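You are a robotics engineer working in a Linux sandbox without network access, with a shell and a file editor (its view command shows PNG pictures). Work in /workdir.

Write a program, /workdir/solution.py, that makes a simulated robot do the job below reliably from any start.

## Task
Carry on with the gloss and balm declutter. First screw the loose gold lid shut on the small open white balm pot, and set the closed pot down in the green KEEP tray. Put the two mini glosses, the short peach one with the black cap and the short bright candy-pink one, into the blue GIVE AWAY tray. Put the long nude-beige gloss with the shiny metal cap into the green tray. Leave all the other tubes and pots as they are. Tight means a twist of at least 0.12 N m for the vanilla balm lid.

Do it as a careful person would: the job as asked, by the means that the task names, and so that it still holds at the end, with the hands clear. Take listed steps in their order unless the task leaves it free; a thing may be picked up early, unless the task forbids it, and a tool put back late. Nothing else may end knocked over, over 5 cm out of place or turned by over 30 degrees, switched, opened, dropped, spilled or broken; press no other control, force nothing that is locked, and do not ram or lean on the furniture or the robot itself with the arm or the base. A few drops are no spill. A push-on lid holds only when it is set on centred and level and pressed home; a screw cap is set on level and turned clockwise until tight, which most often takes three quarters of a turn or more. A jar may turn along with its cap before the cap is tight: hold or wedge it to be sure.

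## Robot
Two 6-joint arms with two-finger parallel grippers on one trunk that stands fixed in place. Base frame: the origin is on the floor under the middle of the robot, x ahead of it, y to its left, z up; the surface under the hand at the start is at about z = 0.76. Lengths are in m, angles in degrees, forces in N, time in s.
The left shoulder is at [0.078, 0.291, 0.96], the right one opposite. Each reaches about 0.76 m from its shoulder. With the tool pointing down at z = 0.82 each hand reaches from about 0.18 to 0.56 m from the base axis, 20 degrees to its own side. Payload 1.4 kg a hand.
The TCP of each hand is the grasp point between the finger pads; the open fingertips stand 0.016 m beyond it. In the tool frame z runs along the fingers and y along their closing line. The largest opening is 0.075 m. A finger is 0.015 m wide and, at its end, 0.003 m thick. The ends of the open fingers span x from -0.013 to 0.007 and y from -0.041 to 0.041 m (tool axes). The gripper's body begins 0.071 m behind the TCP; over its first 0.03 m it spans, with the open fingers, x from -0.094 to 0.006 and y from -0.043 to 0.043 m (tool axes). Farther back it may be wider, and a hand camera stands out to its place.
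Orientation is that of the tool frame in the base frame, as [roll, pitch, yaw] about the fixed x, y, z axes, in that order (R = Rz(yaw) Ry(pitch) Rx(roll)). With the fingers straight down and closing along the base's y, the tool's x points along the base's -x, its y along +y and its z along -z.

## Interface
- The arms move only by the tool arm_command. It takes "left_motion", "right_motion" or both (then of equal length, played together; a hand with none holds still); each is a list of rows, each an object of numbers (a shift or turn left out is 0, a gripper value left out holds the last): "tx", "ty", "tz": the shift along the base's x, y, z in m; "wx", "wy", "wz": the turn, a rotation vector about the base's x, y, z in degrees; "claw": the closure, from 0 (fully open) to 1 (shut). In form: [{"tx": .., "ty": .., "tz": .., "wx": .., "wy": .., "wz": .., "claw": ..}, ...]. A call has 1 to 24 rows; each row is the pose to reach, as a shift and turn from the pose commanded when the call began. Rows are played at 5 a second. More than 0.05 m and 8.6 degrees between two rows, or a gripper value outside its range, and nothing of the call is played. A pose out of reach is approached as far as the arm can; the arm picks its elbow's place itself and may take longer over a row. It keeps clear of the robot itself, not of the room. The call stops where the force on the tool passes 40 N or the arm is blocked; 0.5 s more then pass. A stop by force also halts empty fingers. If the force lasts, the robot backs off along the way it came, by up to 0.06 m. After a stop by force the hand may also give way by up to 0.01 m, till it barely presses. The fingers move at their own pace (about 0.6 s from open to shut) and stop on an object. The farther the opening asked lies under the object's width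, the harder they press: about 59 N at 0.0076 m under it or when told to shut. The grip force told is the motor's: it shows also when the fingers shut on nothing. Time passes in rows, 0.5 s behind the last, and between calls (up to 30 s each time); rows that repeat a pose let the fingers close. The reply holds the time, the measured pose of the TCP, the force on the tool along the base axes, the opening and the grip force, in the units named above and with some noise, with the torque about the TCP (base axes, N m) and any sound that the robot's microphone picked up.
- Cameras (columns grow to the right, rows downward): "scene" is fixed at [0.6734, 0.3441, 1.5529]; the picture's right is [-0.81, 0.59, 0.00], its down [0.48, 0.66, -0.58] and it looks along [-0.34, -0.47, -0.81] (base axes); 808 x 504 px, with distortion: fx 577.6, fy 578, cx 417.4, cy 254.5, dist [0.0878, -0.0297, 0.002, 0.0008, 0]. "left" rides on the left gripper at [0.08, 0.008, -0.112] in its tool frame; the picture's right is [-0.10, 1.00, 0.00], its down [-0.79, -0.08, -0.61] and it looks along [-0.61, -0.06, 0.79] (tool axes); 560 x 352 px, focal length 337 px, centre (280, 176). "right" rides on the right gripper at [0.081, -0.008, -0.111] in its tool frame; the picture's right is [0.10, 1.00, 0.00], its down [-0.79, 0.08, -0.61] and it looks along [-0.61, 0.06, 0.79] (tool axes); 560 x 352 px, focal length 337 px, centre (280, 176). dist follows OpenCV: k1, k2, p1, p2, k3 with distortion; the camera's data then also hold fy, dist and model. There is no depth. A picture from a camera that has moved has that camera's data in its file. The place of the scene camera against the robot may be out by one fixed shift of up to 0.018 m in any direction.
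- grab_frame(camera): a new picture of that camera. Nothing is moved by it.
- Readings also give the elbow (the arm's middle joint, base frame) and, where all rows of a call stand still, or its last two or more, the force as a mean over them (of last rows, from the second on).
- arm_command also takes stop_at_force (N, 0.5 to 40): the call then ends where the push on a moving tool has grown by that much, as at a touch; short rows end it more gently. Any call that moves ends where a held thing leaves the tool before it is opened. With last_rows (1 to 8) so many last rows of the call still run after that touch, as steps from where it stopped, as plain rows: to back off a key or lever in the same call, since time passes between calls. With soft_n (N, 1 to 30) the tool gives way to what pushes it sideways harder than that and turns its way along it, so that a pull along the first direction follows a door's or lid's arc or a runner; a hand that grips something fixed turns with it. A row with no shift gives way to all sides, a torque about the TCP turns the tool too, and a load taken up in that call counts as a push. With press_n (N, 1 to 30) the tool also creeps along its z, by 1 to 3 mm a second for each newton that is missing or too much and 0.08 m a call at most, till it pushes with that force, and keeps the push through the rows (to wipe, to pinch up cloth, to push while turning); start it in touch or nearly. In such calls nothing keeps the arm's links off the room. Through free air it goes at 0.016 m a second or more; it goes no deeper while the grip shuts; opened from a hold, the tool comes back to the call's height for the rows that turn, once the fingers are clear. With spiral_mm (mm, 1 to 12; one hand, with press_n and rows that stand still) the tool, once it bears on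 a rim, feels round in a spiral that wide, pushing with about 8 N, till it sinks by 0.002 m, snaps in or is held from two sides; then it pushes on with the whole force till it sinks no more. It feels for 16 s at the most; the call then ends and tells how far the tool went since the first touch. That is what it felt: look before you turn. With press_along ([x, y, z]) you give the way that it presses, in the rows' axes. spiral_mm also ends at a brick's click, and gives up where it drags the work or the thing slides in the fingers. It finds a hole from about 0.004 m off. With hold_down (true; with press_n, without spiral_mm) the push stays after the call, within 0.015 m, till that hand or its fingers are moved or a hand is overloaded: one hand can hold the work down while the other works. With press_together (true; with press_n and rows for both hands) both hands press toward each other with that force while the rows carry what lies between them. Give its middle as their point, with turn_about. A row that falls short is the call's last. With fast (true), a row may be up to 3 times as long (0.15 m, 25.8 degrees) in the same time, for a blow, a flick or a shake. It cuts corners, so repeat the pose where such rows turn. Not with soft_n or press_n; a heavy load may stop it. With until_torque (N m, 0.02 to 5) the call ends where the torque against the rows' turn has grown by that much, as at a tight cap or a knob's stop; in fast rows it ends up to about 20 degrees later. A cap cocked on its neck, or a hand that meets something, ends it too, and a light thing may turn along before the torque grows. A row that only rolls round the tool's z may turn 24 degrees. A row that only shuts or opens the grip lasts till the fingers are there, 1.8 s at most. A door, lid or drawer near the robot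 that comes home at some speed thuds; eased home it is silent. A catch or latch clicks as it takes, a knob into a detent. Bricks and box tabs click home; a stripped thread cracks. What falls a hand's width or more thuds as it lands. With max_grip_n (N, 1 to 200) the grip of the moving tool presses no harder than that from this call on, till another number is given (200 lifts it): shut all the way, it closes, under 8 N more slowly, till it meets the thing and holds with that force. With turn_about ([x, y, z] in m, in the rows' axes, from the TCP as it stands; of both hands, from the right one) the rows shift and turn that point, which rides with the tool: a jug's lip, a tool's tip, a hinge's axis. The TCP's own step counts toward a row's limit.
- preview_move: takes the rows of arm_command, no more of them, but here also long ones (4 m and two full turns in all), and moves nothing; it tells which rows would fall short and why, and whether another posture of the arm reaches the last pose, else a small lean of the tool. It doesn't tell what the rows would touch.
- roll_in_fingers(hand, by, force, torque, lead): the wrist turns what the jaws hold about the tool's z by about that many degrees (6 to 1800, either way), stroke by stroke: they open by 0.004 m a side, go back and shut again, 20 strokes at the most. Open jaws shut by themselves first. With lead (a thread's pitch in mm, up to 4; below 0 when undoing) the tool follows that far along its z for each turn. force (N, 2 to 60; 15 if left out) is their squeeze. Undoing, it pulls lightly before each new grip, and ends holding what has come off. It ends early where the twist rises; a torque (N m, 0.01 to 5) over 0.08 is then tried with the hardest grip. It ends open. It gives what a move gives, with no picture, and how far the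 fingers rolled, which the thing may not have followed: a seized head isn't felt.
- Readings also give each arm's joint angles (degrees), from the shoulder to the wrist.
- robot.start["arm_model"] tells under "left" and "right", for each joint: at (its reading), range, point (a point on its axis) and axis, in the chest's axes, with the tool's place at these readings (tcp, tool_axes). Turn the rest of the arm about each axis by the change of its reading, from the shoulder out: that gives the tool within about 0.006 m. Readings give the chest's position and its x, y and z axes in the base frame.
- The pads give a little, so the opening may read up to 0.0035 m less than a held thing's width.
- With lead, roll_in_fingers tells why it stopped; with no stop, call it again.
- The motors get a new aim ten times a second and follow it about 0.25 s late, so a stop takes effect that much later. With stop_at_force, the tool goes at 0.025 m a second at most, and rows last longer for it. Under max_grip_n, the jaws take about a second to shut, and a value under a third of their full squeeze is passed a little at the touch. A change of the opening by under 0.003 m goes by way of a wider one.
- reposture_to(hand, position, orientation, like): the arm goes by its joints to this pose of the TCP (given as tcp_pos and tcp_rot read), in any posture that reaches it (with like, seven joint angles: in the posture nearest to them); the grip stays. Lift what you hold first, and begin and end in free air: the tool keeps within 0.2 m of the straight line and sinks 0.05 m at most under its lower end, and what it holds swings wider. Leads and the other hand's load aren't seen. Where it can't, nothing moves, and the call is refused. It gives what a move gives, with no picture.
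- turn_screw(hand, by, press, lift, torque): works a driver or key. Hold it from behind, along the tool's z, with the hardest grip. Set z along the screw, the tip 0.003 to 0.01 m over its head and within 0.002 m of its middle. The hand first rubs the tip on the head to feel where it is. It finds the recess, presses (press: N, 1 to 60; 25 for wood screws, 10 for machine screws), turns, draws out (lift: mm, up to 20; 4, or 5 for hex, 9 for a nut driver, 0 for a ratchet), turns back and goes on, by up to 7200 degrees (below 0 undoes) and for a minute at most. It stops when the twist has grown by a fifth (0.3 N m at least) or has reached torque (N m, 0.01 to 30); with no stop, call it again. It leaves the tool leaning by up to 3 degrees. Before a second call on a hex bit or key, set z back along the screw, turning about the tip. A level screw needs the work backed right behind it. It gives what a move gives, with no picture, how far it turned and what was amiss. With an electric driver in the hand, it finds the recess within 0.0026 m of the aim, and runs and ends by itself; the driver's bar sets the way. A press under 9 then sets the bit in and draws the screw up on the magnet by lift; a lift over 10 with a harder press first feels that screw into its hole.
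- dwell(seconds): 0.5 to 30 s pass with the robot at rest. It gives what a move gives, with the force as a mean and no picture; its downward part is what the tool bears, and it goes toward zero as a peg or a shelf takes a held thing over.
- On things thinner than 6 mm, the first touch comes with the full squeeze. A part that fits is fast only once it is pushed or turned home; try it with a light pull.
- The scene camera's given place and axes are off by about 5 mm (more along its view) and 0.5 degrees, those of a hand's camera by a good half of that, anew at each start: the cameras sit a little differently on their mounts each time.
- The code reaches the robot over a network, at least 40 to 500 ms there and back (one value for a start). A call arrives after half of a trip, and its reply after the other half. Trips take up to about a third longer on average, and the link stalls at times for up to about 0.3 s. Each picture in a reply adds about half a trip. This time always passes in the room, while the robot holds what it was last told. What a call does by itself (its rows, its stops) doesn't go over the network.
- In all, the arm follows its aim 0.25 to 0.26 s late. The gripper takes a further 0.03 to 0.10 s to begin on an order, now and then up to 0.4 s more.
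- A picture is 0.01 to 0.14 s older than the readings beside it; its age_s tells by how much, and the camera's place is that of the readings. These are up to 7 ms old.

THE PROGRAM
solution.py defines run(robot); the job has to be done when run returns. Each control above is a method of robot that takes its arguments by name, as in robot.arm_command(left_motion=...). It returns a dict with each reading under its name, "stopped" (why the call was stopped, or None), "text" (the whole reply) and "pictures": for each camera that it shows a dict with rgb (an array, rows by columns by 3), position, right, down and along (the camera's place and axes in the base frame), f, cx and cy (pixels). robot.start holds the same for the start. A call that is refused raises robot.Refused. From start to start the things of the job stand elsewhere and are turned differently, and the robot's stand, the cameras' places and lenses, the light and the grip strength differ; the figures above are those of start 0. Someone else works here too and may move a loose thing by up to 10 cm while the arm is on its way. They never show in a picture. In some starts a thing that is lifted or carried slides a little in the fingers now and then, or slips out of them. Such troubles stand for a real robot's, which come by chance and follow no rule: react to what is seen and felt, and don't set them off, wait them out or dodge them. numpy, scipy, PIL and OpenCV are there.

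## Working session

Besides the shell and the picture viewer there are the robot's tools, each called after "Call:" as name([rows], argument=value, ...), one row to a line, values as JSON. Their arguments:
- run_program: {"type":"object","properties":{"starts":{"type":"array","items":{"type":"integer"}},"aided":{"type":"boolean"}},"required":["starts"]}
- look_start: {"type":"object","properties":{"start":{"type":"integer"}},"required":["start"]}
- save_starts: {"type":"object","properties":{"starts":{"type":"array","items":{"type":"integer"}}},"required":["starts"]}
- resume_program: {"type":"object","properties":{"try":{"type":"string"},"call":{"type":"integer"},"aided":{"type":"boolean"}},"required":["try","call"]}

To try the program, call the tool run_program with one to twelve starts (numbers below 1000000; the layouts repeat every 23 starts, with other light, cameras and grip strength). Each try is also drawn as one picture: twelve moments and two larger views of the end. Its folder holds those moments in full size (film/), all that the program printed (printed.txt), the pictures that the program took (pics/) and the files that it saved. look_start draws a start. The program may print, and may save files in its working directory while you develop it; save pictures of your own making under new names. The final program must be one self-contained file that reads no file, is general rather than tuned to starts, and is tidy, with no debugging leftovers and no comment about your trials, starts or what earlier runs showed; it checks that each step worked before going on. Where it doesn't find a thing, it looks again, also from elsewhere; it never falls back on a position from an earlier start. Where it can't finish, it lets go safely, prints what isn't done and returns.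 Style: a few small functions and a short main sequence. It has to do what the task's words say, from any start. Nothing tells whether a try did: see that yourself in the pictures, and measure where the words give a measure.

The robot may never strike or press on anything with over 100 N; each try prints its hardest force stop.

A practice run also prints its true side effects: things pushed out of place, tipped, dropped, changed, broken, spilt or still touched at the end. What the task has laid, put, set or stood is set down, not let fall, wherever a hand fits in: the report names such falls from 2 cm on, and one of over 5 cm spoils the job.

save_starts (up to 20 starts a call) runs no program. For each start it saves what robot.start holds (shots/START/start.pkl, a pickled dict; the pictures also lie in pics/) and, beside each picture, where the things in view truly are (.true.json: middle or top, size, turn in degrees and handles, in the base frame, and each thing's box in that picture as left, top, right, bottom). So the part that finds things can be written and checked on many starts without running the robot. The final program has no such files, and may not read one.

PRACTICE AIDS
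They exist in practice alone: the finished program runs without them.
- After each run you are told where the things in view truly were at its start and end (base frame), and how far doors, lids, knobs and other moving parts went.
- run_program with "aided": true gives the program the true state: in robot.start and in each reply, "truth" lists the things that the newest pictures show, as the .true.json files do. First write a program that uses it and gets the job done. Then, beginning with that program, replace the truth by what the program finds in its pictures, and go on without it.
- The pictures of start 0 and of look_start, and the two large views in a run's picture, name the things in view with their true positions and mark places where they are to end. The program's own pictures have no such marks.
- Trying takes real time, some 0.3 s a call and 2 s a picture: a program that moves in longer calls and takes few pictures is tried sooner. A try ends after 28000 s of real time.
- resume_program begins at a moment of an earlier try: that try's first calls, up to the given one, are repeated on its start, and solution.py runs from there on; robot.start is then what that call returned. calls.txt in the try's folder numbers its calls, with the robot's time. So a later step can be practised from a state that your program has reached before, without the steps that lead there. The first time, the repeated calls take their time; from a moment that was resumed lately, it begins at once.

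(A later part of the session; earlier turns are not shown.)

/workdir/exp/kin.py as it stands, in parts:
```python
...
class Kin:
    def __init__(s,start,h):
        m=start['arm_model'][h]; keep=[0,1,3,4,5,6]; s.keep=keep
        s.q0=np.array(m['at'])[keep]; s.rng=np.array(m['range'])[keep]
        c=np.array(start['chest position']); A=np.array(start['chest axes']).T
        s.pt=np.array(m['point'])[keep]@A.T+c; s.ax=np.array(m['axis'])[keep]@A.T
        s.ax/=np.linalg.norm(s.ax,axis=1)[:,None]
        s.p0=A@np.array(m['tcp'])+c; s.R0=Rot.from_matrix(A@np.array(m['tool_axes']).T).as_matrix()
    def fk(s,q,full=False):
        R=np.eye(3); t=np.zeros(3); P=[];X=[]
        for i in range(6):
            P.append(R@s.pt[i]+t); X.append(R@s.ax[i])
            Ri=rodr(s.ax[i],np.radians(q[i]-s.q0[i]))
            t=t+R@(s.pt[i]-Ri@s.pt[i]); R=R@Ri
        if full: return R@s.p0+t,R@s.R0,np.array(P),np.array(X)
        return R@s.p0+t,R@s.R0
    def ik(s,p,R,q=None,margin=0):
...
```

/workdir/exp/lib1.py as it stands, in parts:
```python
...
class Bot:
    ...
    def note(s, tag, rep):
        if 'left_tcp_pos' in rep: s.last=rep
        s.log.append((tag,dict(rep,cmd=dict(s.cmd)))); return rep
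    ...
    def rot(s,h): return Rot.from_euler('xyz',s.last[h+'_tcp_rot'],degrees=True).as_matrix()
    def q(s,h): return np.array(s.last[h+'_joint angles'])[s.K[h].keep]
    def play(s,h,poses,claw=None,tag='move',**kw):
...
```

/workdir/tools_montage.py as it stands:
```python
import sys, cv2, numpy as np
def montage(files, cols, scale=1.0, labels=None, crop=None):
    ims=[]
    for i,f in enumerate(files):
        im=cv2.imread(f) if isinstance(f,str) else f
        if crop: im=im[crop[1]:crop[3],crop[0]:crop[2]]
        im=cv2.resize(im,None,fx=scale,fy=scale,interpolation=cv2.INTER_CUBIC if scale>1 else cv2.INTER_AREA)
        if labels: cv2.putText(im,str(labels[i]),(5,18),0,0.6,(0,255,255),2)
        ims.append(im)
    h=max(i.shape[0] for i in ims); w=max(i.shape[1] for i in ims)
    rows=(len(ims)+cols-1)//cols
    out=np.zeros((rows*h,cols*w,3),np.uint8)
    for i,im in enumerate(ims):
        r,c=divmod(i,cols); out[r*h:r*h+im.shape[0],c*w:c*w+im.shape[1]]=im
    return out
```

Call:
run_program(starts=[0,10], aided=true)

```text
start 0: the program ran to its end; ended at 178 s after 164 calls; force stops 0; side effects: none; picture: runs/004_start0/film.png
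truly, at the start (base frame, m): vanilla balm pot middle [0.528, -0.017, 0.768], turned -124.0 degrees; keep tray top [0.367, -0.107, 0.764], turned -92.0 degrees; peach mini lip gloss middle [0.59, 0.113, 0.767], turned -39.0 degrees; give away tray middle [0.447, 0.139, 0.774], turned -150.0 degrees; pink mini lip gloss middle [0.601, 0.103, 0.766], turned -39.0 degrees; nude lip gloss middle [0.529, -0.215, 0.767], turned -174.0 degrees; keep tray middle [0.367, -0.107, 0.774], turned -92.0 degrees; vanilla balm lid middle [0.52, -0.09, 0.764], turned -90.0 degrees; nude lip gloss wand middle [0.531, -0.234, 0.767], turned -174.0 degrees; clear lip gloss middle [0.604, -0.202, 0.767], turned 176.0 degrees; clear lip gloss wand middle [0.603, -0.221, 0.767], turned 176.0 degrees; peach mini lip gloss wand middle [0.6, 0.125, 0.767], turned -39.0 degrees; coral lip gloss wand middle [0.619, -0.214, 0.767], turned -4.0 degrees; slim cherry lipstick middle [0.62, -0.096, 0.766], turned -22.0 degrees; pink mini lip gloss wand middle [0.609, 0.113, 0.766], turned -39.0 degrees; coral lip gloss middle [0.617, -0.232, 0.767], turned -4.0 degrees
truly, at the end (base frame, m): vanilla balm pot middle [0.528, -0.017, 0.768], turned -124.0 degrees; keep tray top [0.366, -0.196, 0.764], turned -90.0 degrees; peach mini lip gloss middle [0.59, 0.113, 0.767], turned -39.0 degrees; give away tray middle [0.447, 0.139, 0.774], turned -150.0 degrees; pink mini lip gloss middle [0.601, 0.103, 0.766], turned -39.0 degrees; nude lip gloss middle [0.529, -0.215, 0.767], turned -174.0 degrees; keep tray middle [0.366, -0.196, 0.774], turned -90.0 degrees; nude lip gloss wand middle [0.531, -0.234, 0.767], turned -174.0 degrees; glass of water middle [0.5, -0.6, 0.806], turned -90.0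 degrees; vanilla balm lid middle [0.52, -0.09, 0.764], turned -90.0 degrees; clear lip gloss wand middle [0.603, -0.221, 0.767], turned 176.0 degrees; makeup brush middle [0.56, -0.49, 0.776], turned -10.0 degrees; clear lip gloss middle [0.604, -0.202, 0.767], turned 176.0 degrees; coral lip gloss middle [0.617, -0.232, 0.767], turned -4.0 degrees; coral lip gloss wand middle [0.619, -0.214, 0.767], turned -4.0 degrees; peach mini lip gloss wand middle [0.6, 0.125, 0.767], turned -39.0 degrees
0.7 []
left goto [0.55  0.15  0.846] err mm [-2.2 -0.1 -3.5] deg [0.1722 0.5033 0.2163] F [-1.7, 1.5, -0.9] [0.01, -0.02, 0.0] None t 161.5 []
left goto [0.55   0.15   0.8445] err mm [-1.7 -0.3 -1.9] deg [0.1095 0.4254 0.2161] F [-0.8, 1.0, 0.1] [-0.01, 0.0, 0.01] None t 162.3 []
left goto [0.55  0.15  0.843] err mm [-0.3 -0.5  0. ] deg [0.0628 0.0778 0.2   ] F [3.0, -1.1, 0.9] [0.0, 0.04, 0.03] None t 163.1 []
left goto [0.55   0.15   0.8415] err mm [-0.9 -1.2  0.1] deg [0.0628 0.0778 0.2   ] F [-4.3, 0.7, -0.7] [0.0, -0.01, -0.01] None t 163.9 []
left goto [0.55 0.15 0.84] err mm [-0.4 -0.7  1.1] deg [-0.   0.   0.2] F [-3.7, -0.1, 1.4] [0.0, 0.02, 0.0] None t 164.7 []
left goto [0.55   0.15   0.8385] err mm [ 0.2 -0.5  2.9] deg [ 0.0077 -0.1347  0.2423] F [2.0, -0.5, 1.2] [0.01, 0.09, 0.05] None t 165.6 []
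left goto [0.55  0.15  0.837] err mm [ 0.3 -0.5  4.3] deg [ 0.0077 -0.1347  0.2423] F [-0.9, 0.5, 0.8] [0.02, 0.05, -0.04] None t 166.4 []
left goto [0.55   0.15   0.8355] err mm [ 1.4 -1.   5.4] deg [-0.1033 -0.5594  0.228 ] F [2.4, -0.5, 1.8] [0.0, 0.09, 0.02] None t 167.2 []
left goto [0.55  0.15  0.834] err mm [ 1.  -1.   5.5] deg [-0.1107 -0.4248  0.1852] F [0.7, -0.4, 1.1] [-0.03, 0.06, 0.05] None t 168.0 []
left goto [0.55   0.15   0.8325] err mm [ 1.3 -0.8  6.5] deg [-0.0404 -0.4817  0.2277] F [-0.9, 0.4, 1.6] [0.06, 0.06, 0.04] None t 168.8 []
left goto [0.55  0.15  0.831] err mm [ 2.1 -1.1  8.1] deg [-0.1589 -0.7716  0.2713] F [-0.2, -0.9, 1.3] [0.02, 0.1, 0.03] None t 169.6 []
left goto [0.55   0.15   0.8325] err mm [ 2.2 -1.   6.7] deg [-0.1589 -0.7716  0.2713] F [-0.7, -0.2, 0.7] [0.03, -0.04, 0.03] None t 170.4 []
left goto [0.55  0.15  0.834] err mm [ 2.1 -0.8  5.2] deg [-0.1589 -0.7716  0.2713] F [1.9, -0.5, 2.2] [0.03, 0.01, 0.0] None t 171.3 []
left goto [0.55   0.15   0.8355] err mm [ 2.1 -0.7  3.6] deg [-0.1589 -0.7716  0.2713] F [0.9, -1.2, 0.3] [-0.03, 0.03, 0.0] None t 172.1 []
left goto [0.55  0.15  0.837] err mm [ 1.7 -0.9  2.1] deg [-0.1663 -0.6371  0.2282] F [0.8, 0.1, -0.8] [-0.02, -0.08, 0.02] None t 172.9 []
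left goto [0.55   0.15   0.8385] err mm [ 0.8 -0.6  0.2] deg [-0.0475 -0.3472  0.285 ] F [-2.1, -0.2, -0.4] [-0.02, -0.03, 0.01] None t 173.7 []
left goto [0.55 0.15 0.84] err mm [-0.2 -0.7 -1.2] deg [-0.0551 -0.2125  0.2424] F [-1.3, 0.5, -1.8] [-0.02, -0.1, 0.0] None t 174.5 []
left goto [0.25 0.33 0.95] err mm [ 3.1 -0.9 -0.2] deg [-0.0007 -0.4    -0.2   ] F [-0.5, -0.4, -0.3] [-0.08, -0.07, -0.05] None t 177.7 []

start 10: the program ran to its end; ended at 169 s after 164 calls; force stops 0; side effects: none; picture: runs/004_start10/film.png
truly, at the start (base frame, m): vanilla balm pot middle [0.426, 0.042, 0.768], turned -75.0 degrees; keep tray top [0.338, -0.254, 0.764], turned 117.0 degrees; peach mini lip gloss middle [0.54, 0.163, 0.767], turned -39.0 degrees; give away tray middle [0.423, 0.234, 0.774], turned 79.0 degrees; pink mini lip gloss middle [0.551, 0.154, 0.766], turned -39.0 degrees; nude lip gloss middle [0.479, -0.165, 0.767], turned -174.0 degrees; keep tray middle [0.338, -0.254, 0.774], turned 117.0 degrees; nude lip gloss wand middle [0.481, -0.184, 0.767], turned -174.0 degrees; vanilla balm lid middle [0.47, -0.04, 0.764], turned -90.0 degrees; peach mini lip gloss wand middle [0.55, 0.175, 0.767], turned -39.0 degrees; clear lip gloss wand middle [0.553, -0.171, 0.767], turned 176.0 degrees; clear lip gloss middle [0.554, -0.152, 0.767], turned 176.0 degrees; dusty rose lip gloss middle [0.569, 0.153, 0.767], turned -40.0 degrees; pink mini lip gloss wand middle [0.559, 0.163, 0.766], turned -39.0 degrees; plum lip gloss middle [0.577, 0.139, 0.767], turned -40.0 degrees; coral lip gloss middle [0.567, -0.182, 0.767], turned -4.0 degrees
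truly, at the end (base frame, m): vanilla balm pot middle [0.426, 0.042, 0.768], turned -75.0 degrees; keep tray top [0.338, -0.254, 0.764], turned 117.0 degrees; peach mini lip gloss middle [0.54, 0.163, 0.767], turned -39.0 degrees; give away tray middle [0.423, 0.234, 0.774], turned 79.0 degrees; pink mini lip gloss middle [0.551, 0.154, 0.766], turned -39.0 degrees; nude lip gloss middle [0.479, -0.165, 0.767], turned -174.0 degrees; keep tray middle [0.338, -0.254, 0.774], turned 117.0 degrees; glass of water middle [0.45, -0.55, 0.806], turned -90.0 degrees; makeup brush middle [0.51, -0.44, 0.776], turned -10.0 degrees; nude lip gloss wand middle [0.481, -0.184, 0.767], turned -174.0 degrees; swatch tile middle [0.53, 0.455, 0.763], turned -87.0 degrees; clear lip gloss wand middle [0.553, -0.171, 0.767], turned 176.0 degrees; coral lip gloss middle [0.567, -0.182, 0.767], turned -4.0 degrees; peach mini lip gloss wand middle [0.55, 0.175, 0.767], turned -39.0 degrees; clear lip gloss middle [0.554, -0.152, 0.767], turned 176.0 degrees; pink mini lip gloss wand middle [0.559, 0.163, 0.766], turned -39.0 degrees
.15  0.846] err mm [-1.5 -1.3 -0.5] deg [-0.0235  0.4044  0.0739] F [-1.4, 1.3, 0.2] [0.01, 0.07, 0.01] None t 152.9 []
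left goto [0.55   0.15   0.8445] err mm [-1.5 -1.3  1. ] deg [-0.0235  0.4044  0.0739] F [-1.1, -1.1, -0.4] [0.01, 0.0, 0.05] None t 153.6 []
left goto [0.55  0.15  0.843] err mm [-0.2 -1.4  2.2] deg [-0.1411  0.1138  0.1155] F [-3.1, 0.1, 0.5] [-0.01, -0.02, 0.06] None t 154.4 []
left goto [0.55   0.15   0.8415] err mm [ 0.  -1.6  3.8] deg [-0.1411  0.1138  0.1155] F [-0.2, 0.1, 0.1] [0.05, 0.05, 0.04] None t 155.2 []
left goto [0.55 0.15 0.84] err mm [ 0.4 -1.8  4.4] deg [-0.1962 -0.0986  0.0576] F [2.2, -1.7, 0.6] [0.02, 0.1, 0.05] None t 156.0 []
left goto [0.55   0.15   0.8385] err mm [ 0.6 -1.8  5.7] deg [-0.1962 -0.0986  0.0576] F [0.6, -0.6, 1.2] [0.01, 0.08, 0.01] None t 156.8 []
left goto [0.55  0.15  0.837] err mm [ 0.3 -1.6  5.5] deg [-0.259  -0.1764  0.0575] F [4.5, -0.4, 1.5] [0.02, 0.04, 0.02] None t 157.6 []
left goto [0.55   0.15   0.8355] err mm [ 0.7 -1.6  6.8] deg [-0.2515 -0.3111  0.1   ] F [-1.3, -0.7, 1.7] [-0.03, 0.06, 0.0] None t 158.3 []
left goto [0.55  0.15  0.834] err mm [ 0.7 -1.7  6.5] deg [-0.2515 -0.3111  0.1   ] F [1.5, -0.5, 2.0] [-0.02, 0.03, 0.02] None t 159.1 []
left goto [0.55   0.15   0.8325] err mm [ 0.7 -1.6  6.8] deg [-0.2515 -0.3111  0.1   ] F [-1.1, 0.7, 1.1] [0.02, 0.07, 0.07] None t 159.9 []
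left goto [0.55  0.15  0.831] err mm [ 1.  -1.5  7. ] deg [-0.3143 -0.3888  0.1   ] F [0.4, 0.1, 1.4] [0.01, 0.05, 0.03] None t 160.7 []
left goto [0.55   0.15   0.8325] err mm [ 0.9 -1.4  5.4] deg [-0.2515 -0.3111  0.1   ] F [-5.1, 1.3, 0.8] [-0.02, -0.02, 0.06] None t 161.5 []
left goto [0.55  0.15  0.834] err mm [ 0.9 -1.6  4.2] deg [-0.2515 -0.3111  0.1   ] F [-0.4, -1.2, 1.1] [0.01, -0.02, 0.03] None t 162.3 []
left goto [0.55   0.15   0.8355] err mm [ 0.8 -1.8  2.8] deg [-0.2515 -0.3111  0.1   ] F [-2.5, -0.3, -0.4] [0.01, -0.09, 0.03] None t 163.1 []
left goto [0.55  0.15  0.837] err mm [-0.1 -1.2  1.2] deg [-0.259  -0.1764  0.0575] F [-1.4, 0.5, -0.4] [-0.03, -0.02, 0.01] None t 163.8 []
left goto [0.55   0.15   0.8385] err mm [-0.4 -1.1  0.8] deg [-0.1333 -0.0209  0.1577] F [0.0, 0.2, -0.9] [-0.04, -0.04, 0.04] None t 164.6 []
left goto [0.55 0.15 0.84] err mm [-0.9 -1.  -0.6] deg [-0.1411  0.1138  0.1155] F [-5.0, 0.8, -1.0] [-0.04, -0.06, 0.04] None t 165.4 []
left goto [0.25 0.33 0.95] err mm [ 2.  -0.8 -0.2] deg [-0.3002 -0.1997 -0.1005] F [2.9, -0.2, 1.4] [0.03, -0.02, 0.06] None t 168.6 []
```

```bash
cd /workdir; cat > tmp/track.py <<'E'
import sys; sys.path.insert(0,'exp')
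from kin import *
import cv2
np.set_printoptions(precision=2,suppress=True,linewidth=200)
def plot(series,fn,W=1500,H=150):
    out=[]
    for ys in series:
        im=np.full((H,W,3),255,np.uint8); a=np.concatenate(ys); lo,hi=np.nanmin(a),np.nanmax(a)
        for y,c in zip(ys,[(0,0,255),(255,0,0),(0,150,0)]):
            P=np.c_[np.linspace(40,W-5,len(y)),H-5-(np.array(y)-lo)/(hi-lo+1e-9)*(H-10)].astype(np.int32)
            cv2.polylines(im,[P],False,c,1)
            for p in P: cv2.circle(im,tuple(map(int,p)),2,c,-1)
        cv2.putText(im,f'{hi:.2f}',(0,12),0,0.4,0); cv2.putText(im,f'{lo:.2f}',(0,H-4),0,0.4,0); im[-1]=0
        out.append(im)
    cv2.imwrite(fn,np.vstack(out))
if __name__=='__main__':
  log=pickle.load(open('runs/004_start0/log.pkl','rb'))
  st=log[0][1]; k=Kin(st,'left')
  C=[];Q=[]
  for tag,r in log:
    if tag=='step':
        q=np.array(r['left_joint angles'])[k.keep]
        qm=k.ik(np.array(r['left_tcp_pos']),Rot.from_euler('xyz',r['left_tcp_rot'],degrees=True).as_matrix(),q)[0]
        C.append(k.ik(*r['cmd']['left'],q)[0]); Q.append(qm)
  C=np.array(C);Q=np.array(Q)
  plot([[C[:,j],Q[:,j]] for j in range(6)],'tmp/m.png')
  for run in ['004_start0','004_start10']:
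    log=pickle.load(open(f'runs/{run}/log.pkl','rb'))
    for h in ['right','left']:
        k=Kin(log[0][1],h); prev=k.q0; E=[];S=[]
        for tag,r in log:
            if tag=='move':
                q=np.array(r[h+'_joint angles'])[k.keep]; c=k.ik(*r['cmd'][h],q)[0]
                if np.abs(c-prev).max()>1: E.append(q-c); S.append(np.sign(c-prev)*(np.abs(c-prev)>4))
                prev=c
        E=np.array(E);S=np.array(S)
        print(run,h)
        for s in (1,-1): print(s,np.array([E[S[:,j]==s,j].mean() for j in range(6)]),np.array([E[S[:,j]==s,j].std() for j in range(6)]))
E
python3 tmp/track.py
```

```text
004_start0 right
1 [-0.18 -0.8  -0.17 -0.32 -0.3  -0.33] [0.13 0.34 0.44 0.24 0.09 0.21]
-1 [0.16 0.52 0.64 0.05 0.32 0.35] [0.15 0.39 0.4  0.48 0.11 0.14]
004_start0 left
1 [-0.1  -0.73 -0.12 -0.2  -0.31 -0.25] [0.12 0.49 0.28 0.43 0.15 0.23]
-1 [0.2  0.54 0.4  0.31 0.33 0.32] [0.11 0.41 1.01 0.3  0.16 0.22]
004_start10 right
1 [-4.19  0.02 -2.94  0.11  1.97  7.58] [3.56 3.25 3.7  5.35 2.3  6.97]
-1 [-3.51  2.65 -2.75 -0.43  2.19 10.14] [3.51 2.4  6.22 1.77 2.21 6.76]
004_start10 left
1 [-0.22 -0.79 -0.15 -0.43 -0.37 -0.23] [0.17 0.38 0.48 0.45 0.16 0.16]
-1 [0.11 0.46 0.73 0.02 0.36 0.36] [0.18 0.19 0.75 0.31 0.12 0.19]
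```

View /workdir/tmp/m.png

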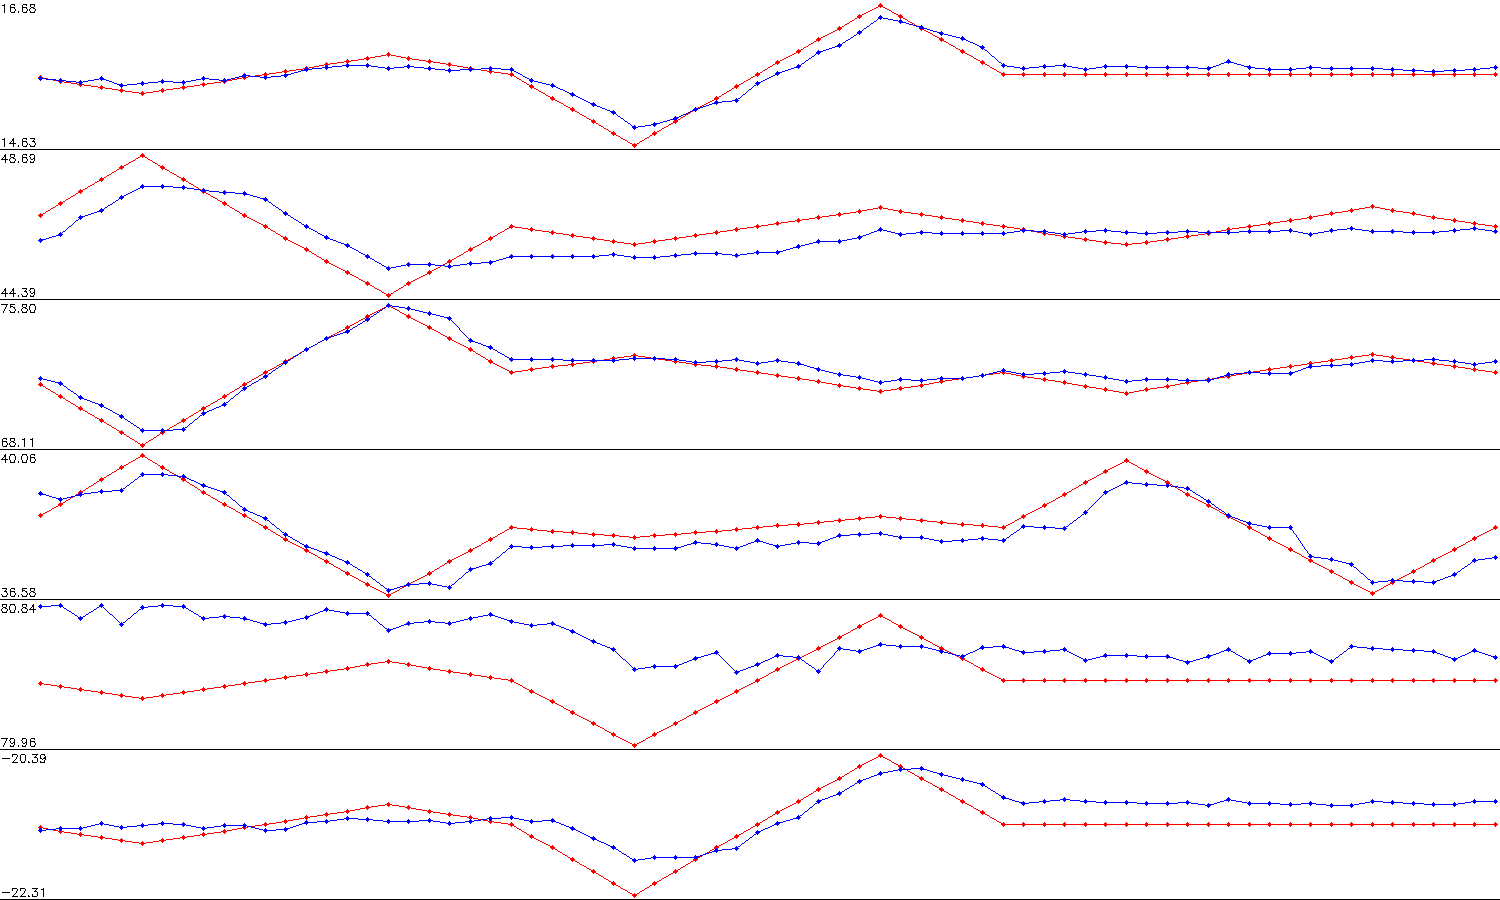

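```bash
cd /workdir; grep -n "right" runs/004_start10/printed.txt | cut -c1-250 | head -5; python3 - <<'E'
import pickle,cv2,numpy as np
from tools_montage import *
log=pickle.load(open('runs/004_start10/log.pkl','rb'))
for t,r in log[1:]:
    if t=='move' and any('reach' in k or 'clear' in k for k in r):
        print([l for l in r['text'].split('\n') if 'row' in l]); break
log=pickle.load(open('runs/004_start0/log.pkl','rb'))
P=[r['pictures'][t.split(':')[1]] for t,r in log if t.startswith('pic')]
ims=[]
for p in [P[1],P[5],P[25]]:
    im=p['rgb'][...,::-1].copy(); ims.append(im)
    g=np.log(cv2.cvtColor(im,cv2.COLOR_BGR2GRAY).astype(np.float32)+5)
    d=cv2.GaussianBlur(g,(0,0),1.2)-cv2.GaussianBlur(g,(0,0),6)
    ims.append(cv2.cvtColor(np.clip(128+d*2000,0,255).astype(np.uint8),cv2.COLOR_GRAY2BGR))
cv2.imwrite('tmp/m.png',montage(ims,2,1.2))
E
```

```text
1:right goto [ 0.4859 -0.0447  0.8664] err mm [ 2.2866 -0.4987  8.2215] deg [ 0.1777 -1.0174 -0.317 ] F [0.5, 0.4, 0.5] [-0.02, -0.03, 0.0] None t 3.0 []
2:right goto [ 0.4079 -0.1538  0.8722] err mm [-1.7095  1.8087 -2.649 ] deg [0.1347 0.5621 0.6101] F [4.9, 1.7, -0.4] [0.02, 0.05, 0.03] None t 6.2 []
3:right goto [ 0.4851 -0.1143  0.8788] err mm [0.0052 0.0896 2.6847] deg [-0.0919 -0.3417 -0.3585] F [-4.4, -0.6, -0.5] [-0.03, -0.03, -0.03] None t 9.1 []
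4:right goto [ 0.4784 -0.0439  0.8622] err mm [-0.2454 -0.8313  3.8487] deg [ 0.5271 -0.1934  0.3631] F [-4.0, -4.1, -1.5] [0.09, -0.02, 0.06] None t 11.8 []
5:right goto [ 0.4242 -0.1587  0.8899] err mm [-0.2778  1.1163 -4.9792] deg [-0.3388  0.5195 -0.0823] F [-0.1, 0.6, -1.9] [-0.03, -0.02, -0.02] None t 14.5 []
['right hand out of reach, approached as far as the arm can: row 10 (row 10: the arm would meet the other arm; short by 0.003 m and 2.0 degrees)']
```

View /workdir/tmp/m.png

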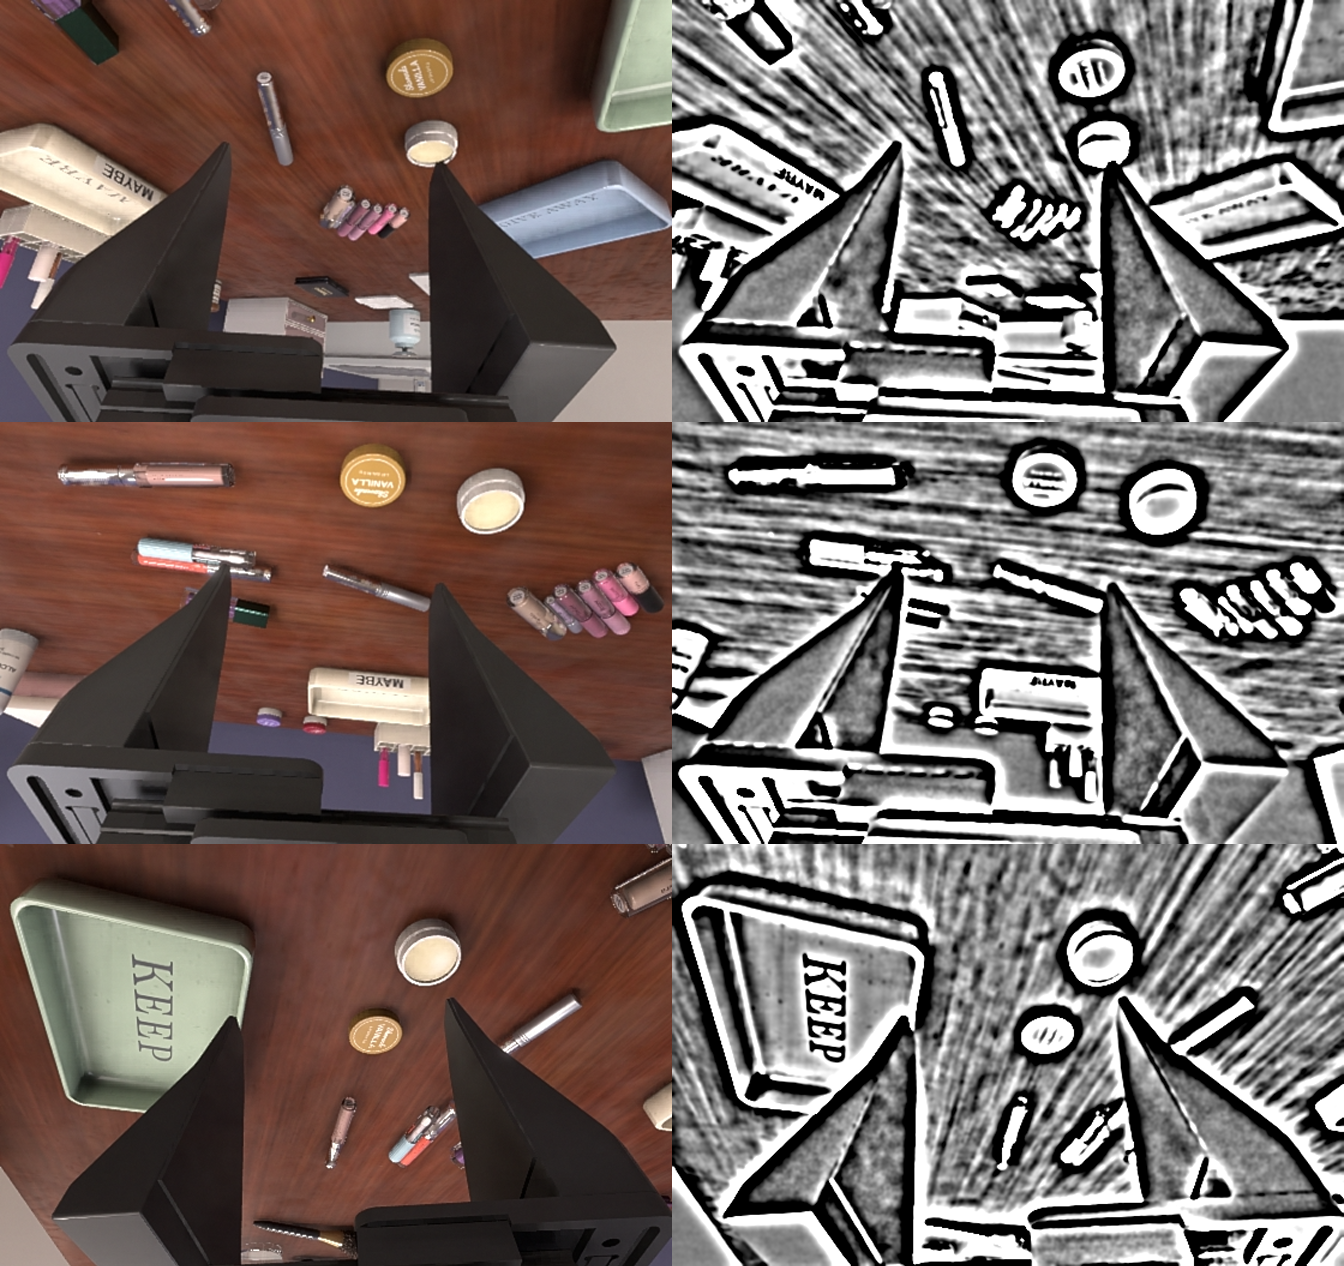

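```bash
cd /workdir; cat > exp/ba.py <<'E'
import sys; sys.path.insert(0,'/workdir/exp')
from kin import *
import cv2
from scipy.sparse import lil_matrix
np.set_printoptions(precision=2,suppress=True,linewidth=200)
ZT=0.76
def campose(p):
    R=np.array([p['right'],p['down'],p['along']]).T
    return np.array(p['position'],float),Rot.from_matrix(R).as_matrix()
def Kmat(p): return np.array([[p['f'],0,p['cx']-0.5],[0,p.get('fy',p['f']),p['cy']-0.5],[0,0,1]])
def Hplane(K,c,R,z=ZT): return K@R.T@np.c_[[1,0,0],[0,1,0],np.array([0,0,z])-c]
def app(H,P):
    Q=np.c_[P,np.ones(len(P))]@H.T; return Q[:,:2]/Q[:,2:]
def wood(rgb):
    L=np.log(cv2.GaussianBlur(rgb.astype(np.float32),(0,0),1.0)+4)
    a=L[...,0]-L[...,1]; b=L[...,1]-L[...,2]; v=L.mean(2)
    s=(a>0.3)&(v<4.9)
    a0,b0,v0=np.median(a[s]),np.median(b[s]),np.median(v[s])
    m=(np.abs(a-a0)<0.27)&(np.abs(b-b0)<0.22)&(np.abs(v-v0)<0.55)
    return cv2.erode(m.astype(np.uint8),np.ones((7,7),np.uint8))
RES=0.001; X0,Y0,NX,NY=0.15,-0.55,750,1100
G=np.array([[RES,0,X0],[0,RES,Y0],[0,0,1]])
def ortho(p,c,R):
    if 'wood' not in p:
        p['wood']=wood(p['rgb']); p['g']=np.log(p['rgb'].astype(np.float32).sum(2)+10)
    H=Hplane(Kmat(p),c,R)@G
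    fl=cv2.INTER_LINEAR|cv2.WARP_INVERSE_MAP
    g=cv2.warpPerspective(cv2.GaussianBlur(p['g'],(0,0),0.7),H,(NX,NY),flags=fl)
    m=(cv2.warpPerspective(p['wood'].astype(np.float32),H,(NX,NY),flags=fl)>0.99)
    yy,xx=np.mgrid[:NY,:NX]
    m&=(np.hypot(xx*RES+X0-c[0],yy*RES+Y0-c[1])<1.5*(c[2]-ZT))&(H[2,0]*xx+H[2,1]*yy+H[2,2]>0)
    m=m.astype(np.float32)
    bl=lambda s: cv2.GaussianBlur(g*m,(0,0),s)/(cv2.GaussianBlur(m,(0,0),s)+1e-6)
    d=(bl(0.9)-bl(4))*m
    return np.clip(d,-0.05,0.05),m,H
def match(A,B,half,S,step):
    a,ma,Ha=A; b,mb,Hb=B
    ok=cv2.blur(ma,(2*half,2*half))*cv2.blur(mb,(2*half,2*half))
    out=[]; e=half+S
    ys,xs=np.nonzero(ok[e:-e:step,e:-e:step]>0.55)
    for y,x in zip(ys*step+e,xs*step+e):
        r=cv2.matchTemplate(b[y-e:y+e+1,x-e:x+e+1],a[y-half:y+half+1,x-half:x+half+1],cv2.TM_CCORR_NORMED)
        _,v,_,(i,j)=cv2.minMaxLoc(r)
        if v<0.5 or not(0<i<2*S and 0<j<2*S): continue
        w=r[j-1:j+2,i-1:i+2]
        g=np.array([w[1,2]-w[1,0],w[2,1]-w[0,1]])/2
        xy=(w[2,2]+w[0,0]-w[0,2]-w[2,0])/4
        Hs=-np.array([[w[1,2]+w[1,0]-2*v,xy],[xy,w[2,1]+w[0,1]-2*v]])
        if np.linalg.eigvalsh(Hs)[0]<0.003: continue
        d=np.linalg.solve(Hs,g)
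        if np.abs(d).max()>1.5: continue
        L=np.linalg.cholesky(Hs/(1.05-v)).T
        out.append(np.r_[app(Ha,[[x,y]])[0],app(Hb,[[x+i-S+d[0],y+j-S+d[1]]])[0],L.ravel()])
    return np.array(out).reshape(-1,8)
def solve(P,poses,M,prior=(0.02,0.1),fs=1.0):
    n=len(P); base=[campose(p) for p in P]
    x0=np.concatenate([np.r_[c-c0,Rot.from_matrix(R@R0.T).as_rotvec()] for (c,R),(c0,R0) in zip(poses,base)])
    def unp(x): return [(c0+x[6*i:6*i+3],Rot.from_rotvec(x[6*i+3:6*i+6]).as_matrix()@R0) for i,(c0,R0) in enumerate(base)]
    def res(x):
        ps=unp(x); Hi=[np.linalg.inv(Hplane(Kmat(p),*q)) for p,q in zip(P,ps)]; o=[]
        for (i,j),m in M.items():
            d=(app(Hi[i],m[:,:2])-app(Hi[j],m[:,2:4]))*1000*(base[i][0][2]+base[j][0][2]-2*ZT)/(ps[i][0][2]+ps[j][0][2]-2*ZT)
            o.append(np.einsum('nij,nj->ni',m[:,4:].reshape(-1,2,2),d).ravel())
        o.append((x.reshape(-1,6)/np.repeat(prior,3)).ravel()*0.3)
        return np.concatenate(o)
    S=lil_matrix((len(res(x0)),6*n)); k=0
    for (i,j),m in M.items():
        S[k:k+2*len(m),6*i:6*i+6]=1; S[k:k+2*len(m),6*j:6*j+6]=1; k+=2*len(m)
    for t in range(6*n): S[k+t,t]=1
    from scipy.optimize._numdiff import approx_derivative, group_columns
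    S=S.tocsr(); gr=group_columns(S); x=x0
    for it in range(12):
        r=res(x); J=approx_derivative(res,x,sparsity=(S,gr),method='2-point')
        f=fs*max(1,8*0.6**it) if fs>=1 else fs
        w=1/(1+(r/f)**2); w[k:]=1
        JW=J.multiply(w[:,None]).tocsr()
        x=x-np.linalg.solve((JW.T@J).toarray(),JW.T@r)
    r=res(x)
    print('matches',k//2,'median res',np.median(np.abs(r[:k])),'inl',np.mean(np.abs(r[:k])<0.5))
    return unp(x)
def full(P,poses=None):
    poses=poses or [campose(p) for p in P]
    for half,S,step,fs in [(28,22,24,1.0),(24,10,20,1.0),(16,4,16,0.3),(14,3,14,0.2)]:
        O=[ortho(p,*q) for p,q in zip(P,poses)]; M={}
        for i in range(len(P)):
            for j in range(i+1,len(P)):
                if (O[i][1]*O[j][1]).sum()>4000:
                    m=match(O[i],O[j],half,S,step)
                    if len(m)>=4: M[i,j]=m
        poses=solve(P,poses,M,fs=fs)
    return poses,M
if __name__=='__main__':
    run=sys.argv[1]
    log=pickle.load(open(f'/workdir/runs/{run}/log.pkl','rb'))
    L=[(t.split(':')[1],r) for t,r in log if t.startswith('pic') and 'scene' not in t]
    P=[r['pictures'][h] for h,r in L]
    poses,M=full(P)
    cnt=[sum(len(m) for k,m in M.items() if i in k) for i in range(len(P))]
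    pickle.dump((poses,cnt,M),open(f'/workdir/runs/{run}/ba.pkl','wb'))
    for (h,r),p,(c,R),n in zip(L,P,poses,cnt):
        c0,R0=campose(p)
        if '-v' in sys.argv: print(h,n,np.array(r[h+'_joint angles'])[[0,1,3,4,5,6]].round(0),(c-c0)*1000,Rot.from_matrix(R@R0.T).as_rotvec(degrees=True))
E
time python3 exp/ba.py 004_start0 -v; python3 exp/ba.py 004_start10
```

```text
matches 7718 median res 0.0976838679474412 inl 0.9770665975641358
matches 14904 median res 0.06725829670938485 inl 0.9894994632313473
matches 27735 median res 0.08786450420734486 inl 0.9764557418424373
matches 36898 median res 0.09605649658771026 inl 0.9744430592444034
right 1931 [12. 34. 84. 57. 96. 50.] [-4.68 -2.67  4.35] [-0.32  1.32  0.73]
right 1504 [ 13.  39.  75.  44.  70. -42.] [-4.01 -3.41  4.57] [-1.57  0.03  0.28]
right 1371 [ 26.  42.  75.  37. 105.  29.] [ 0.15 -6.92  3.4 ] [-2.09  1.47  0.25]
right 2297 [ 12.  30.  88.  46.  82. -24.] [-4.23 -0.95  4.55] [-1.3   0.75  0.56]
right 1714 [ 35.  54.  46.  61. 107.  42.] [ 4.3  -6.01  2.49] [-2.2   1.35  0.32]
right 2403 [ 28.  32.  82.  45. 104.  31.] [-1.02 -2.14  3.18] [-2.    1.38  0.5 ]
right 2015 [ 44.  30.  80.  57.  82. -33.] [4.84 2.5  4.11] [-1.94 -0.1   0.3 ]
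right 1416 [  8.  10. 115.  32.  81. -20.] [-6.9   1.54  4.7 ] [-1.55  0.67  0.38]
right 1228 [ 12.  16. 108.  41.  65. -57.] [-5.61 -0.7   4.21] [-1.19 -0.35 -0.02]
right 3066 [ 31.  16. 101.  45.  92.   6.] [-0.07  0.61  4.49] [-1.81  0.67  0.35]
right 2044 [ 37.  12. 107.  38.  76. -29.] [1.16 1.74 4.  ] [-2.05 -0.42  0.12]
right 1673 [ 18.  32.  80.  44. 101.  25.] [-3.99 -3.97  4.36] [-1.58  1.53  0.61]
right 2090 [43. 35. 86. 49. 94. 22.] [6.13 0.35 2.83] [-1.82  0.63  0.39]
right 1613 [12. 51. 55. 68. 95. 42.] [-3.74 -5.1   4.13] [-0.45  1.38  0.68]
right 2162 [ 13.  21. 100.  38.  94.  11.] [-5.05 -2.5   4.68] [-1.4   1.29  0.23]
right 2392 [ 20.  35.  74.  46.  85. -11.] [-1.29 -4.95  4.36] [-1.88  0.62  0.17]
right 1715 [ 32.  37.  82.  60.  82. -86.] [ 0.57 -0.28  2.79] [-1.04  0.31  0.29]
right 1019 [ 12.  16. 114.  31.  81. -24.] [-5.45  1.72  4.29] [-1.36  0.58  0.58]
right 2202 [ 28.  18. 107.  41.  86. -14.] [-0.67  1.38  4.4 ] [-1.47  0.52  0.42]
right 1885 [13. 30. 94. 47. 93. 18.] [-4.03 -0.65  4.75] [-0.74  1.17  0.69]
right 2467 [ 28.  26.  87.  52.  72. -50.] [-0.12 -1.12  4.26] [-1.52 -0.24  0.17]
right 1413 [ 33.  20. 108.  38.  98.  32.] [0.94 0.26 3.08] [-1.59  1.    0.4 ]
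left 1188 [17. 25. 93. 49. 98. 34.] [ 2.86  3.87 -3.16] [-1.87 -2.25 -3.8 ]
left 1136 [ 35.  26.  89.  39.  76. -26.] [ 4.3  -0.75 -4.73] [-1.65 -2.53 -3.57]
left 634 [ 18.  21. 106.  37. 100.  31.] [ 3.64  5.07 -3.4 ] [-1.72 -2.28 -3.96]
left 2544 [ 37.  62.  32.  80.  87. -31.] [ 3.4  -2.8  -5.49] [-2.69 -2.78 -3.18]
left 1987 [35. 43. 65. 48. 98. 18.] [-0.06 -0.62 -5.81] [-1.41 -1.66 -4.03]
left 949 [ 22.  11. 115.  40.  97.  24.] [ 3.5   6.17 -4.46] [-1.71 -2.22 -3.79]
left 751 [ 21.  26. 101.  48.  90.   1.] [ 4.67  4.56 -6.97] [-1.9  -2.39 -3.44]
left 873 [ 40.  21. 104.  34. 109.  41.] [-1.15  4.1  -2.62] [-1.47 -1.07 -3.65]
left 1152 [42. 40. 79. 53. 92. 17.] [-0.76  3.94 -8.72] [-1.99 -1.49 -3.26]
left 1238 [42. 40. 80. 42. 97. 21.] [-0.57  2.6  -6.24] [-1.6  -1.21 -3.57]
left 69 [ 17.  29.  96.  38.  73. -43.] [10.05  0.58 -4.51] [-1.71 -3.11 -3.59]
left 2861 [50. 48. 50. 73. 94. 22.] [-4.3   2.51 -9.18] [-2.04 -1.03 -3.56]
left 1915 [ 41.  36.  82.  57. 101.  66.] [-5.96  2.   -5.13] [-2.   -1.09 -3.46]
left 1589 [ 27.  21. 101.  56.  88. -31.] [ 5.39  1.91 -7.54] [-2.11 -2.29 -3.38]
left 1016 [20. 51. 46. 63. 95. 15.] [ 3.47 -0.84 -4.64] [-1.44 -2.24 -3.95]
left 855 [ 51.  50.  62.  53. 103.  41.] [-5.64  2.25 -8.21] [-1.52 -0.86 -3.5 ]
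left 1673 [34. 35. 81. 51. 90.  0.] [ 1.6   1.17 -7.29] [-1.78 -1.93 -3.57]
left 1416 [14. 50. 55. 73. 91. 28.] [ 2.74  2.5  -5.74] [-1.89 -2.57 -3.32]
left 2290 [ 32.  41.  70.  59.  86. -22.] [ 3.75 -0.21 -8.1 ] [-1.84 -2.13 -3.32]
left 1502 [ 47.  54.  38.  80.  83. -43.] [-1.77 -3.93 -9.3 ] [-2.17 -1.55 -3.34]
left 1476 [ 41.  29. 101.  51.  87. -72.] [ 1.16 -2.01 -6.85] [-2.48 -1.52 -3.27]
left 3062 [ 34.  35.  74.  62.  87. -20.] [ 2.43 -0.81 -7.84] [-2.02 -2.01 -3.6 ]
matches 10958 median res 0.10079887592124609 inl 0.9457473991604307
matches 20806 median res 0.06646648445305509 inl 0.9932711717773719
matches 36970 median res 0.08307639435127095 inl 0.984041114417095
matches 48857 median res 0.09013116856454272 inl 0.9835847473238226
real	2m41.314s
user	2m41.447s
sys	0m0.710s
```

```bash
cd /workdir; cat > exp/fitmodel.py <<'E'
import sys; sys.path.insert(0,'/workdir/exp')
from ba import *
def load(run):
    log=pickle.load(open(f'/workdir/runs/{run}/log.pkl','rb')); st=log[0][1]
    poses,cnt,M=pickle.load(open(f'/workdir/runs/{run}/ba.pkl','rb'))
    K={h:Kin(st,h) for h in ['left','right']}; D={h:[] for h in K}; i=0; prev={h:K[h].q0 for h in K}; dirn={h:np.zeros(6) for h in K}
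    for t,r in log[1:]:
        for h in K:
            q=np.array(r[h+'_joint angles'])[K[h].keep]
            dirn[h]=np.clip(dirn[h]+(q-prev[h])/1.0,-1,1); prev[h]=q
        if t.startswith('pic') and 'scene' not in t:
            h=t.split(':')[1]; p=r['pictures'][h]
            if cnt[i]>400: D[h].append(dict(q=prev[h],dirn=dirn[h].copy(),read=campose(p),true=poses[i],tcp=np.array(r[h+'_tcp_pos'])))
            i+=1
    return K,D
def grav(P,X,p,R):
    # gravity moment per joint for rough link masses
    pts=[(P[1]+P[2])/2,(P[2]+P[3])/2,P[3],P[4],P[5]+R[:,2]*0.04]; m=[1.4,1.0,0.4,0.4,0.7]; first=[1,2,3,4,5]
    return np.array([sum(mm*np.cross(c-P[j],[0,0,-9.81])@X[j] for c,mm,f in zip(pts,m,first) if f>=j) for j in range(6)])
def design(k,d,parts):
    p,R,P,X=k.fk(d['q'],True); c,Rc=d['read']; g=grav(P,X,p,R); d['g']=g
    J=np.vstack([np.cross(X,c-P).T*1000*np.pi/180,X.T])
    cols={'off':J,'mount':np.block([[Rc,np.zeros((3,3))],[np.zeros((3,3)),Rc]]),'grav':J[:,1:5]*g[1:5],'back':J*d['dirn'],'sgn':(J*np.tanh(g/0.05))[:,3:],
      'gauge':np.c_[np.eye(6)[:,:2],np.r_[(c-[0.45,0,0.76])*10,0,0,0]],'gain':J*(d['q']-[30,35,80,50,90,0])/57,
      'base':np.c_[np.eye(6)[:,2],np.vstack([np.cross(np.eye(3)[:2],c-P[0]).T*1000*np.pi/180,np.eye(3)[:2].T])]}
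    return [cols[n] for n in parts]
if __name__=='__main__':
  for run in sys.argv[1:]:
    K,D=load(run)
    for h in K:
        y=np.array([np.r_[(d['true'][0]-d['read'][0])*1000,Rot.from_matrix(d['true'][1]@d['read'][1].T).as_rotvec(degrees=True)] for d in D[h]])
        W=np.array([1,1,1,4,4,4.])
        print(run,h,len(y))
        for parts in [['gauge','off','mount'],['gauge','off','mount','grav'],['gauge','off','mount','back'],['gauge','off','mount','grav','back'],['gauge','off','mount','grav','back','sgn'],['gauge','off','mount','grav','back','gain'],['gauge','off','mount','grav','back','base']]:
            B=[design(K[h],d,parts) for d in D[h]]
            A=np.array([np.hstack(b) for b in B]); n=A.shape[2]
            Aw=(A*W[None,:,None]).reshape(-1,n); x=np.linalg.solve(Aw.T@Aw+0.01*np.eye(n),Aw.T@(y*W).ravel())
            r=y-A@x
            print('  ',parts[3:],'rms',r.std(0))
            if len(parts)==5 or '-v' in sys.argv:
                o=0
                for nme,b in zip(parts,B[0]): print('        ',nme,x[o:o+b.shape[1]]); o+=b.shape[1]
E
python3 exp/fitmodel.py 004_start0 004_start10
```

```text
004_start0 left 21
   [] rms [0.71 0.64 1.55 0.32 0.24 0.2 ]
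   ['grav'] rms [0.66 0.62 1.56 0.31 0.23 0.19]
   ['back'] rms [0.65 0.51 1.46 0.32 0.22 0.13]
   ['grav', 'back'] rms [0.57 0.5  1.46 0.31 0.22 0.13]
         gauge [ 0.81 14.27  0.4 ]
         off [ 1.84 -0.35 -0.42 -3.2  -0.98 -1.64]
         mount [-2.13 -0.74  1.75  0.05  0.12 -0.01]
         grav [0.06 0.1  0.42 0.59]
         back [-0.12 -0.02  0.09  0.01 -0.08 -0.08]
   ['grav', 'back', 'sgn'] rms [0.57 0.52 1.46 0.29 0.22 0.12]
   ['grav', 'back', 'gain'] rms [0.66 0.48 1.29 0.29 0.17 0.13]
   ['grav', 'back', 'base'] rms [0.4  0.47 0.84 0.13 0.2  0.06]
004_start0 right 22
   [] rms [0.37 0.77 0.62 0.19 0.08 0.17]
   ['grav'] rms [0.34 0.76 0.57 0.2  0.04 0.16]
   ['back'] rms [0.29 0.38 0.53 0.18 0.09 0.09]
   ['grav', 'back'] rms [0.23 0.36 0.52 0.18 0.04 0.09]
         gauge [-6.58 16.15  0.19]
         off [-2.35 -0.35 -0.3   0.83  0.31 -1.96]
         mount [-1.15  3.12  0.15  0.28  0.75 -0.77]
         grav [0.03 0.09 0.41 0.18]
         back [-0.17 -0.03  0.03  0.03 -0.1  -0.01]
   ['grav', 'back', 'sgn'] rms [0.23 0.37 0.52 0.18 0.04 0.09]
   ['grav', 'back', 'gain'] rms [0.19 0.37 0.5  0.17 0.05 0.08]
   ['grav', 'back', 'base'] rms [0.16 0.36 0.2  0.05 0.02 0.06]
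004_start10 left 22
   [] rms [0.47 0.75 0.57 0.17 0.07 0.16]
   ['grav'] rms [0.39 0.7  0.52 0.15 0.06 0.16]
   ['back'] rms [0.43 0.31 0.52 0.15 0.06 0.07]
   ['grav', 'back'] rms [0.38 0.32 0.5  0.14 0.05 0.07]
         gauge [15.03  8.65  0.25]
         off [ 1.46 -0.19  0.27  1.48  0.52  1.93]
         mount [-0.06 -1.76  4.34 -0.12 -0.32 -0.17]
         grav [ 0.02 -0.01  0.45  0.67]
         back [-0.13 -0.01 -0.01  0.02 -0.09 -0.02]
   ['grav', 'back', 'sgn'] rms [0.37 0.32 0.5  0.13 0.06 0.07]
   ['grav', 'back', 'gain'] rms [0.3  0.32 0.48 0.14 0.04 0.06]
   ['grav', 'back', 'base'] rms [0.27 0.26 0.24 0.04 0.05 0.04]
004_start10 right 21
   [] rms [0.45 0.75 0.73 0.2  0.08 0.16]
   ['grav'] rms [0.39 0.71 0.64 0.19 0.07 0.16]
   ['back'] rms [0.23 0.37 0.67 0.2  0.07 0.07]
   ['grav', 'back'] rms [0.24 0.37 0.6  0.18 0.06 0.07]
         gauge [-18.59   8.15   0.31]
         off [-1.36 -0.76 -1.45 -3.16  0.21 -2.16]
         mount [-2.04 -1.88 -2.85  0.27  0.17 -0.19]
         grav [ 0.04  0.35 -0.09 -0.7 ]
         back [-0.15  0.    0.01 -0.01 -0.06 -0.07]
   ['grav', 'back', 'sgn'] rms [0.24 0.36 0.6  0.18 0.07 0.08]
   ['grav', 'back', 'gain'] rms [0.21 0.37 0.6  0.18 0.07 0.07]
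   ['grav', 'back', 'base'] rms [0.18 0.27 0.23 0.05 0.04 0.04]
```

```bash
cd /workdir; cat > tmp/stiff.py <<'E'
import sys; sys.path.insert(0,'exp')
from kin import *
np.set_printoptions(precision=3,suppress=True,linewidth=200)
for run in ['004_start0','004_start10']:
    log=pickle.load(open(f'runs/{run}/log.pkl','rb')); k=Kin(log[0][1],'left'); E=[];T=[]
    for tag,r in log:
        if tag in('step','move') and np.linalg.norm(r['cmd']['left'][0]-k.p0)>0.01:
            q=np.array(r['left_joint angles'])[k.keep]; c=k.ik(*r['cmd']['left'],q)[0]
            p,R,P,X=k.fk(q,True); J=np.vstack([np.cross(X,p-P).T,X.T])
            E.append(np.radians(c-q)); T.append(J.T@np.r_[r['left_force'],r['left_torque']])
    E=np.array(E);T=np.array(T)
    for j in range(6):
        a=np.polyfit(E[:,j],T[:,j],1); print(run,j+1,a,'res',(T[:,j]-np.polyval(a,E[:,j])).std(),'corr',np.corrcoef(E[:,j],T[:,j])[0,1])
E
python3 tmp/stiff.py; python3 - <<'E'
import cv2,numpy as np
from tools_montage import *
ims=[]
for s in [0,1,2,3]:
    im=cv2.imread(f'shots/{s}/pics/000_right.png')
    for x,y in [(185,135),(372,150)]:
        ims.append(np.clip(im[y-35:y+35,x-35:x+35]*2.0,0,255).astype(np.uint8))
cv2.imwrite('tmp/m.png',montage(ims,4,5))
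E
```

```text
004_start0 1 [-30.573   0.01 ] res 0.2907756806054806 corr -0.25471677720483493
004_start0 2 [25.444  0.012] res 0.6387429515175111 corr 0.3791757794519815
004_start0 3 [-121.753   -0.17 ] res 0.9621805386266451 corr -0.730229721429235
004_start0 4 [61.53   0.102] res 1.0357651162606842 corr 0.3578059600564321
004_start0 5 [-3.704 -0.017] res 0.10924861859394087 corr -0.156744873711027
004_start0 6 [-5.372  0.004] res 0.10208365795924455 corr -0.22994179788325578
004_start10 1 [-44.254   0.056] res 0.2828903734599809 corr -0.4192793638544802
004_start10 2 [37.502  0.018] res 0.6013794534241678 corr 0.5235745172286297
004_start10 3 [-109.95     0.275] res 1.1136934129626004 corr -0.6726994521194402
004_start10 4 [97.233  0.358] res 0.9460620724441058 corr 0.5852260928097899
004_start10 5 [-6.978 -0.007] res 0.10661266769174854 corr -0.2650522787894356
004_start10 6 [-6.216  0.018] res 0.1038887115615167 corr -0.2783931828600598
```

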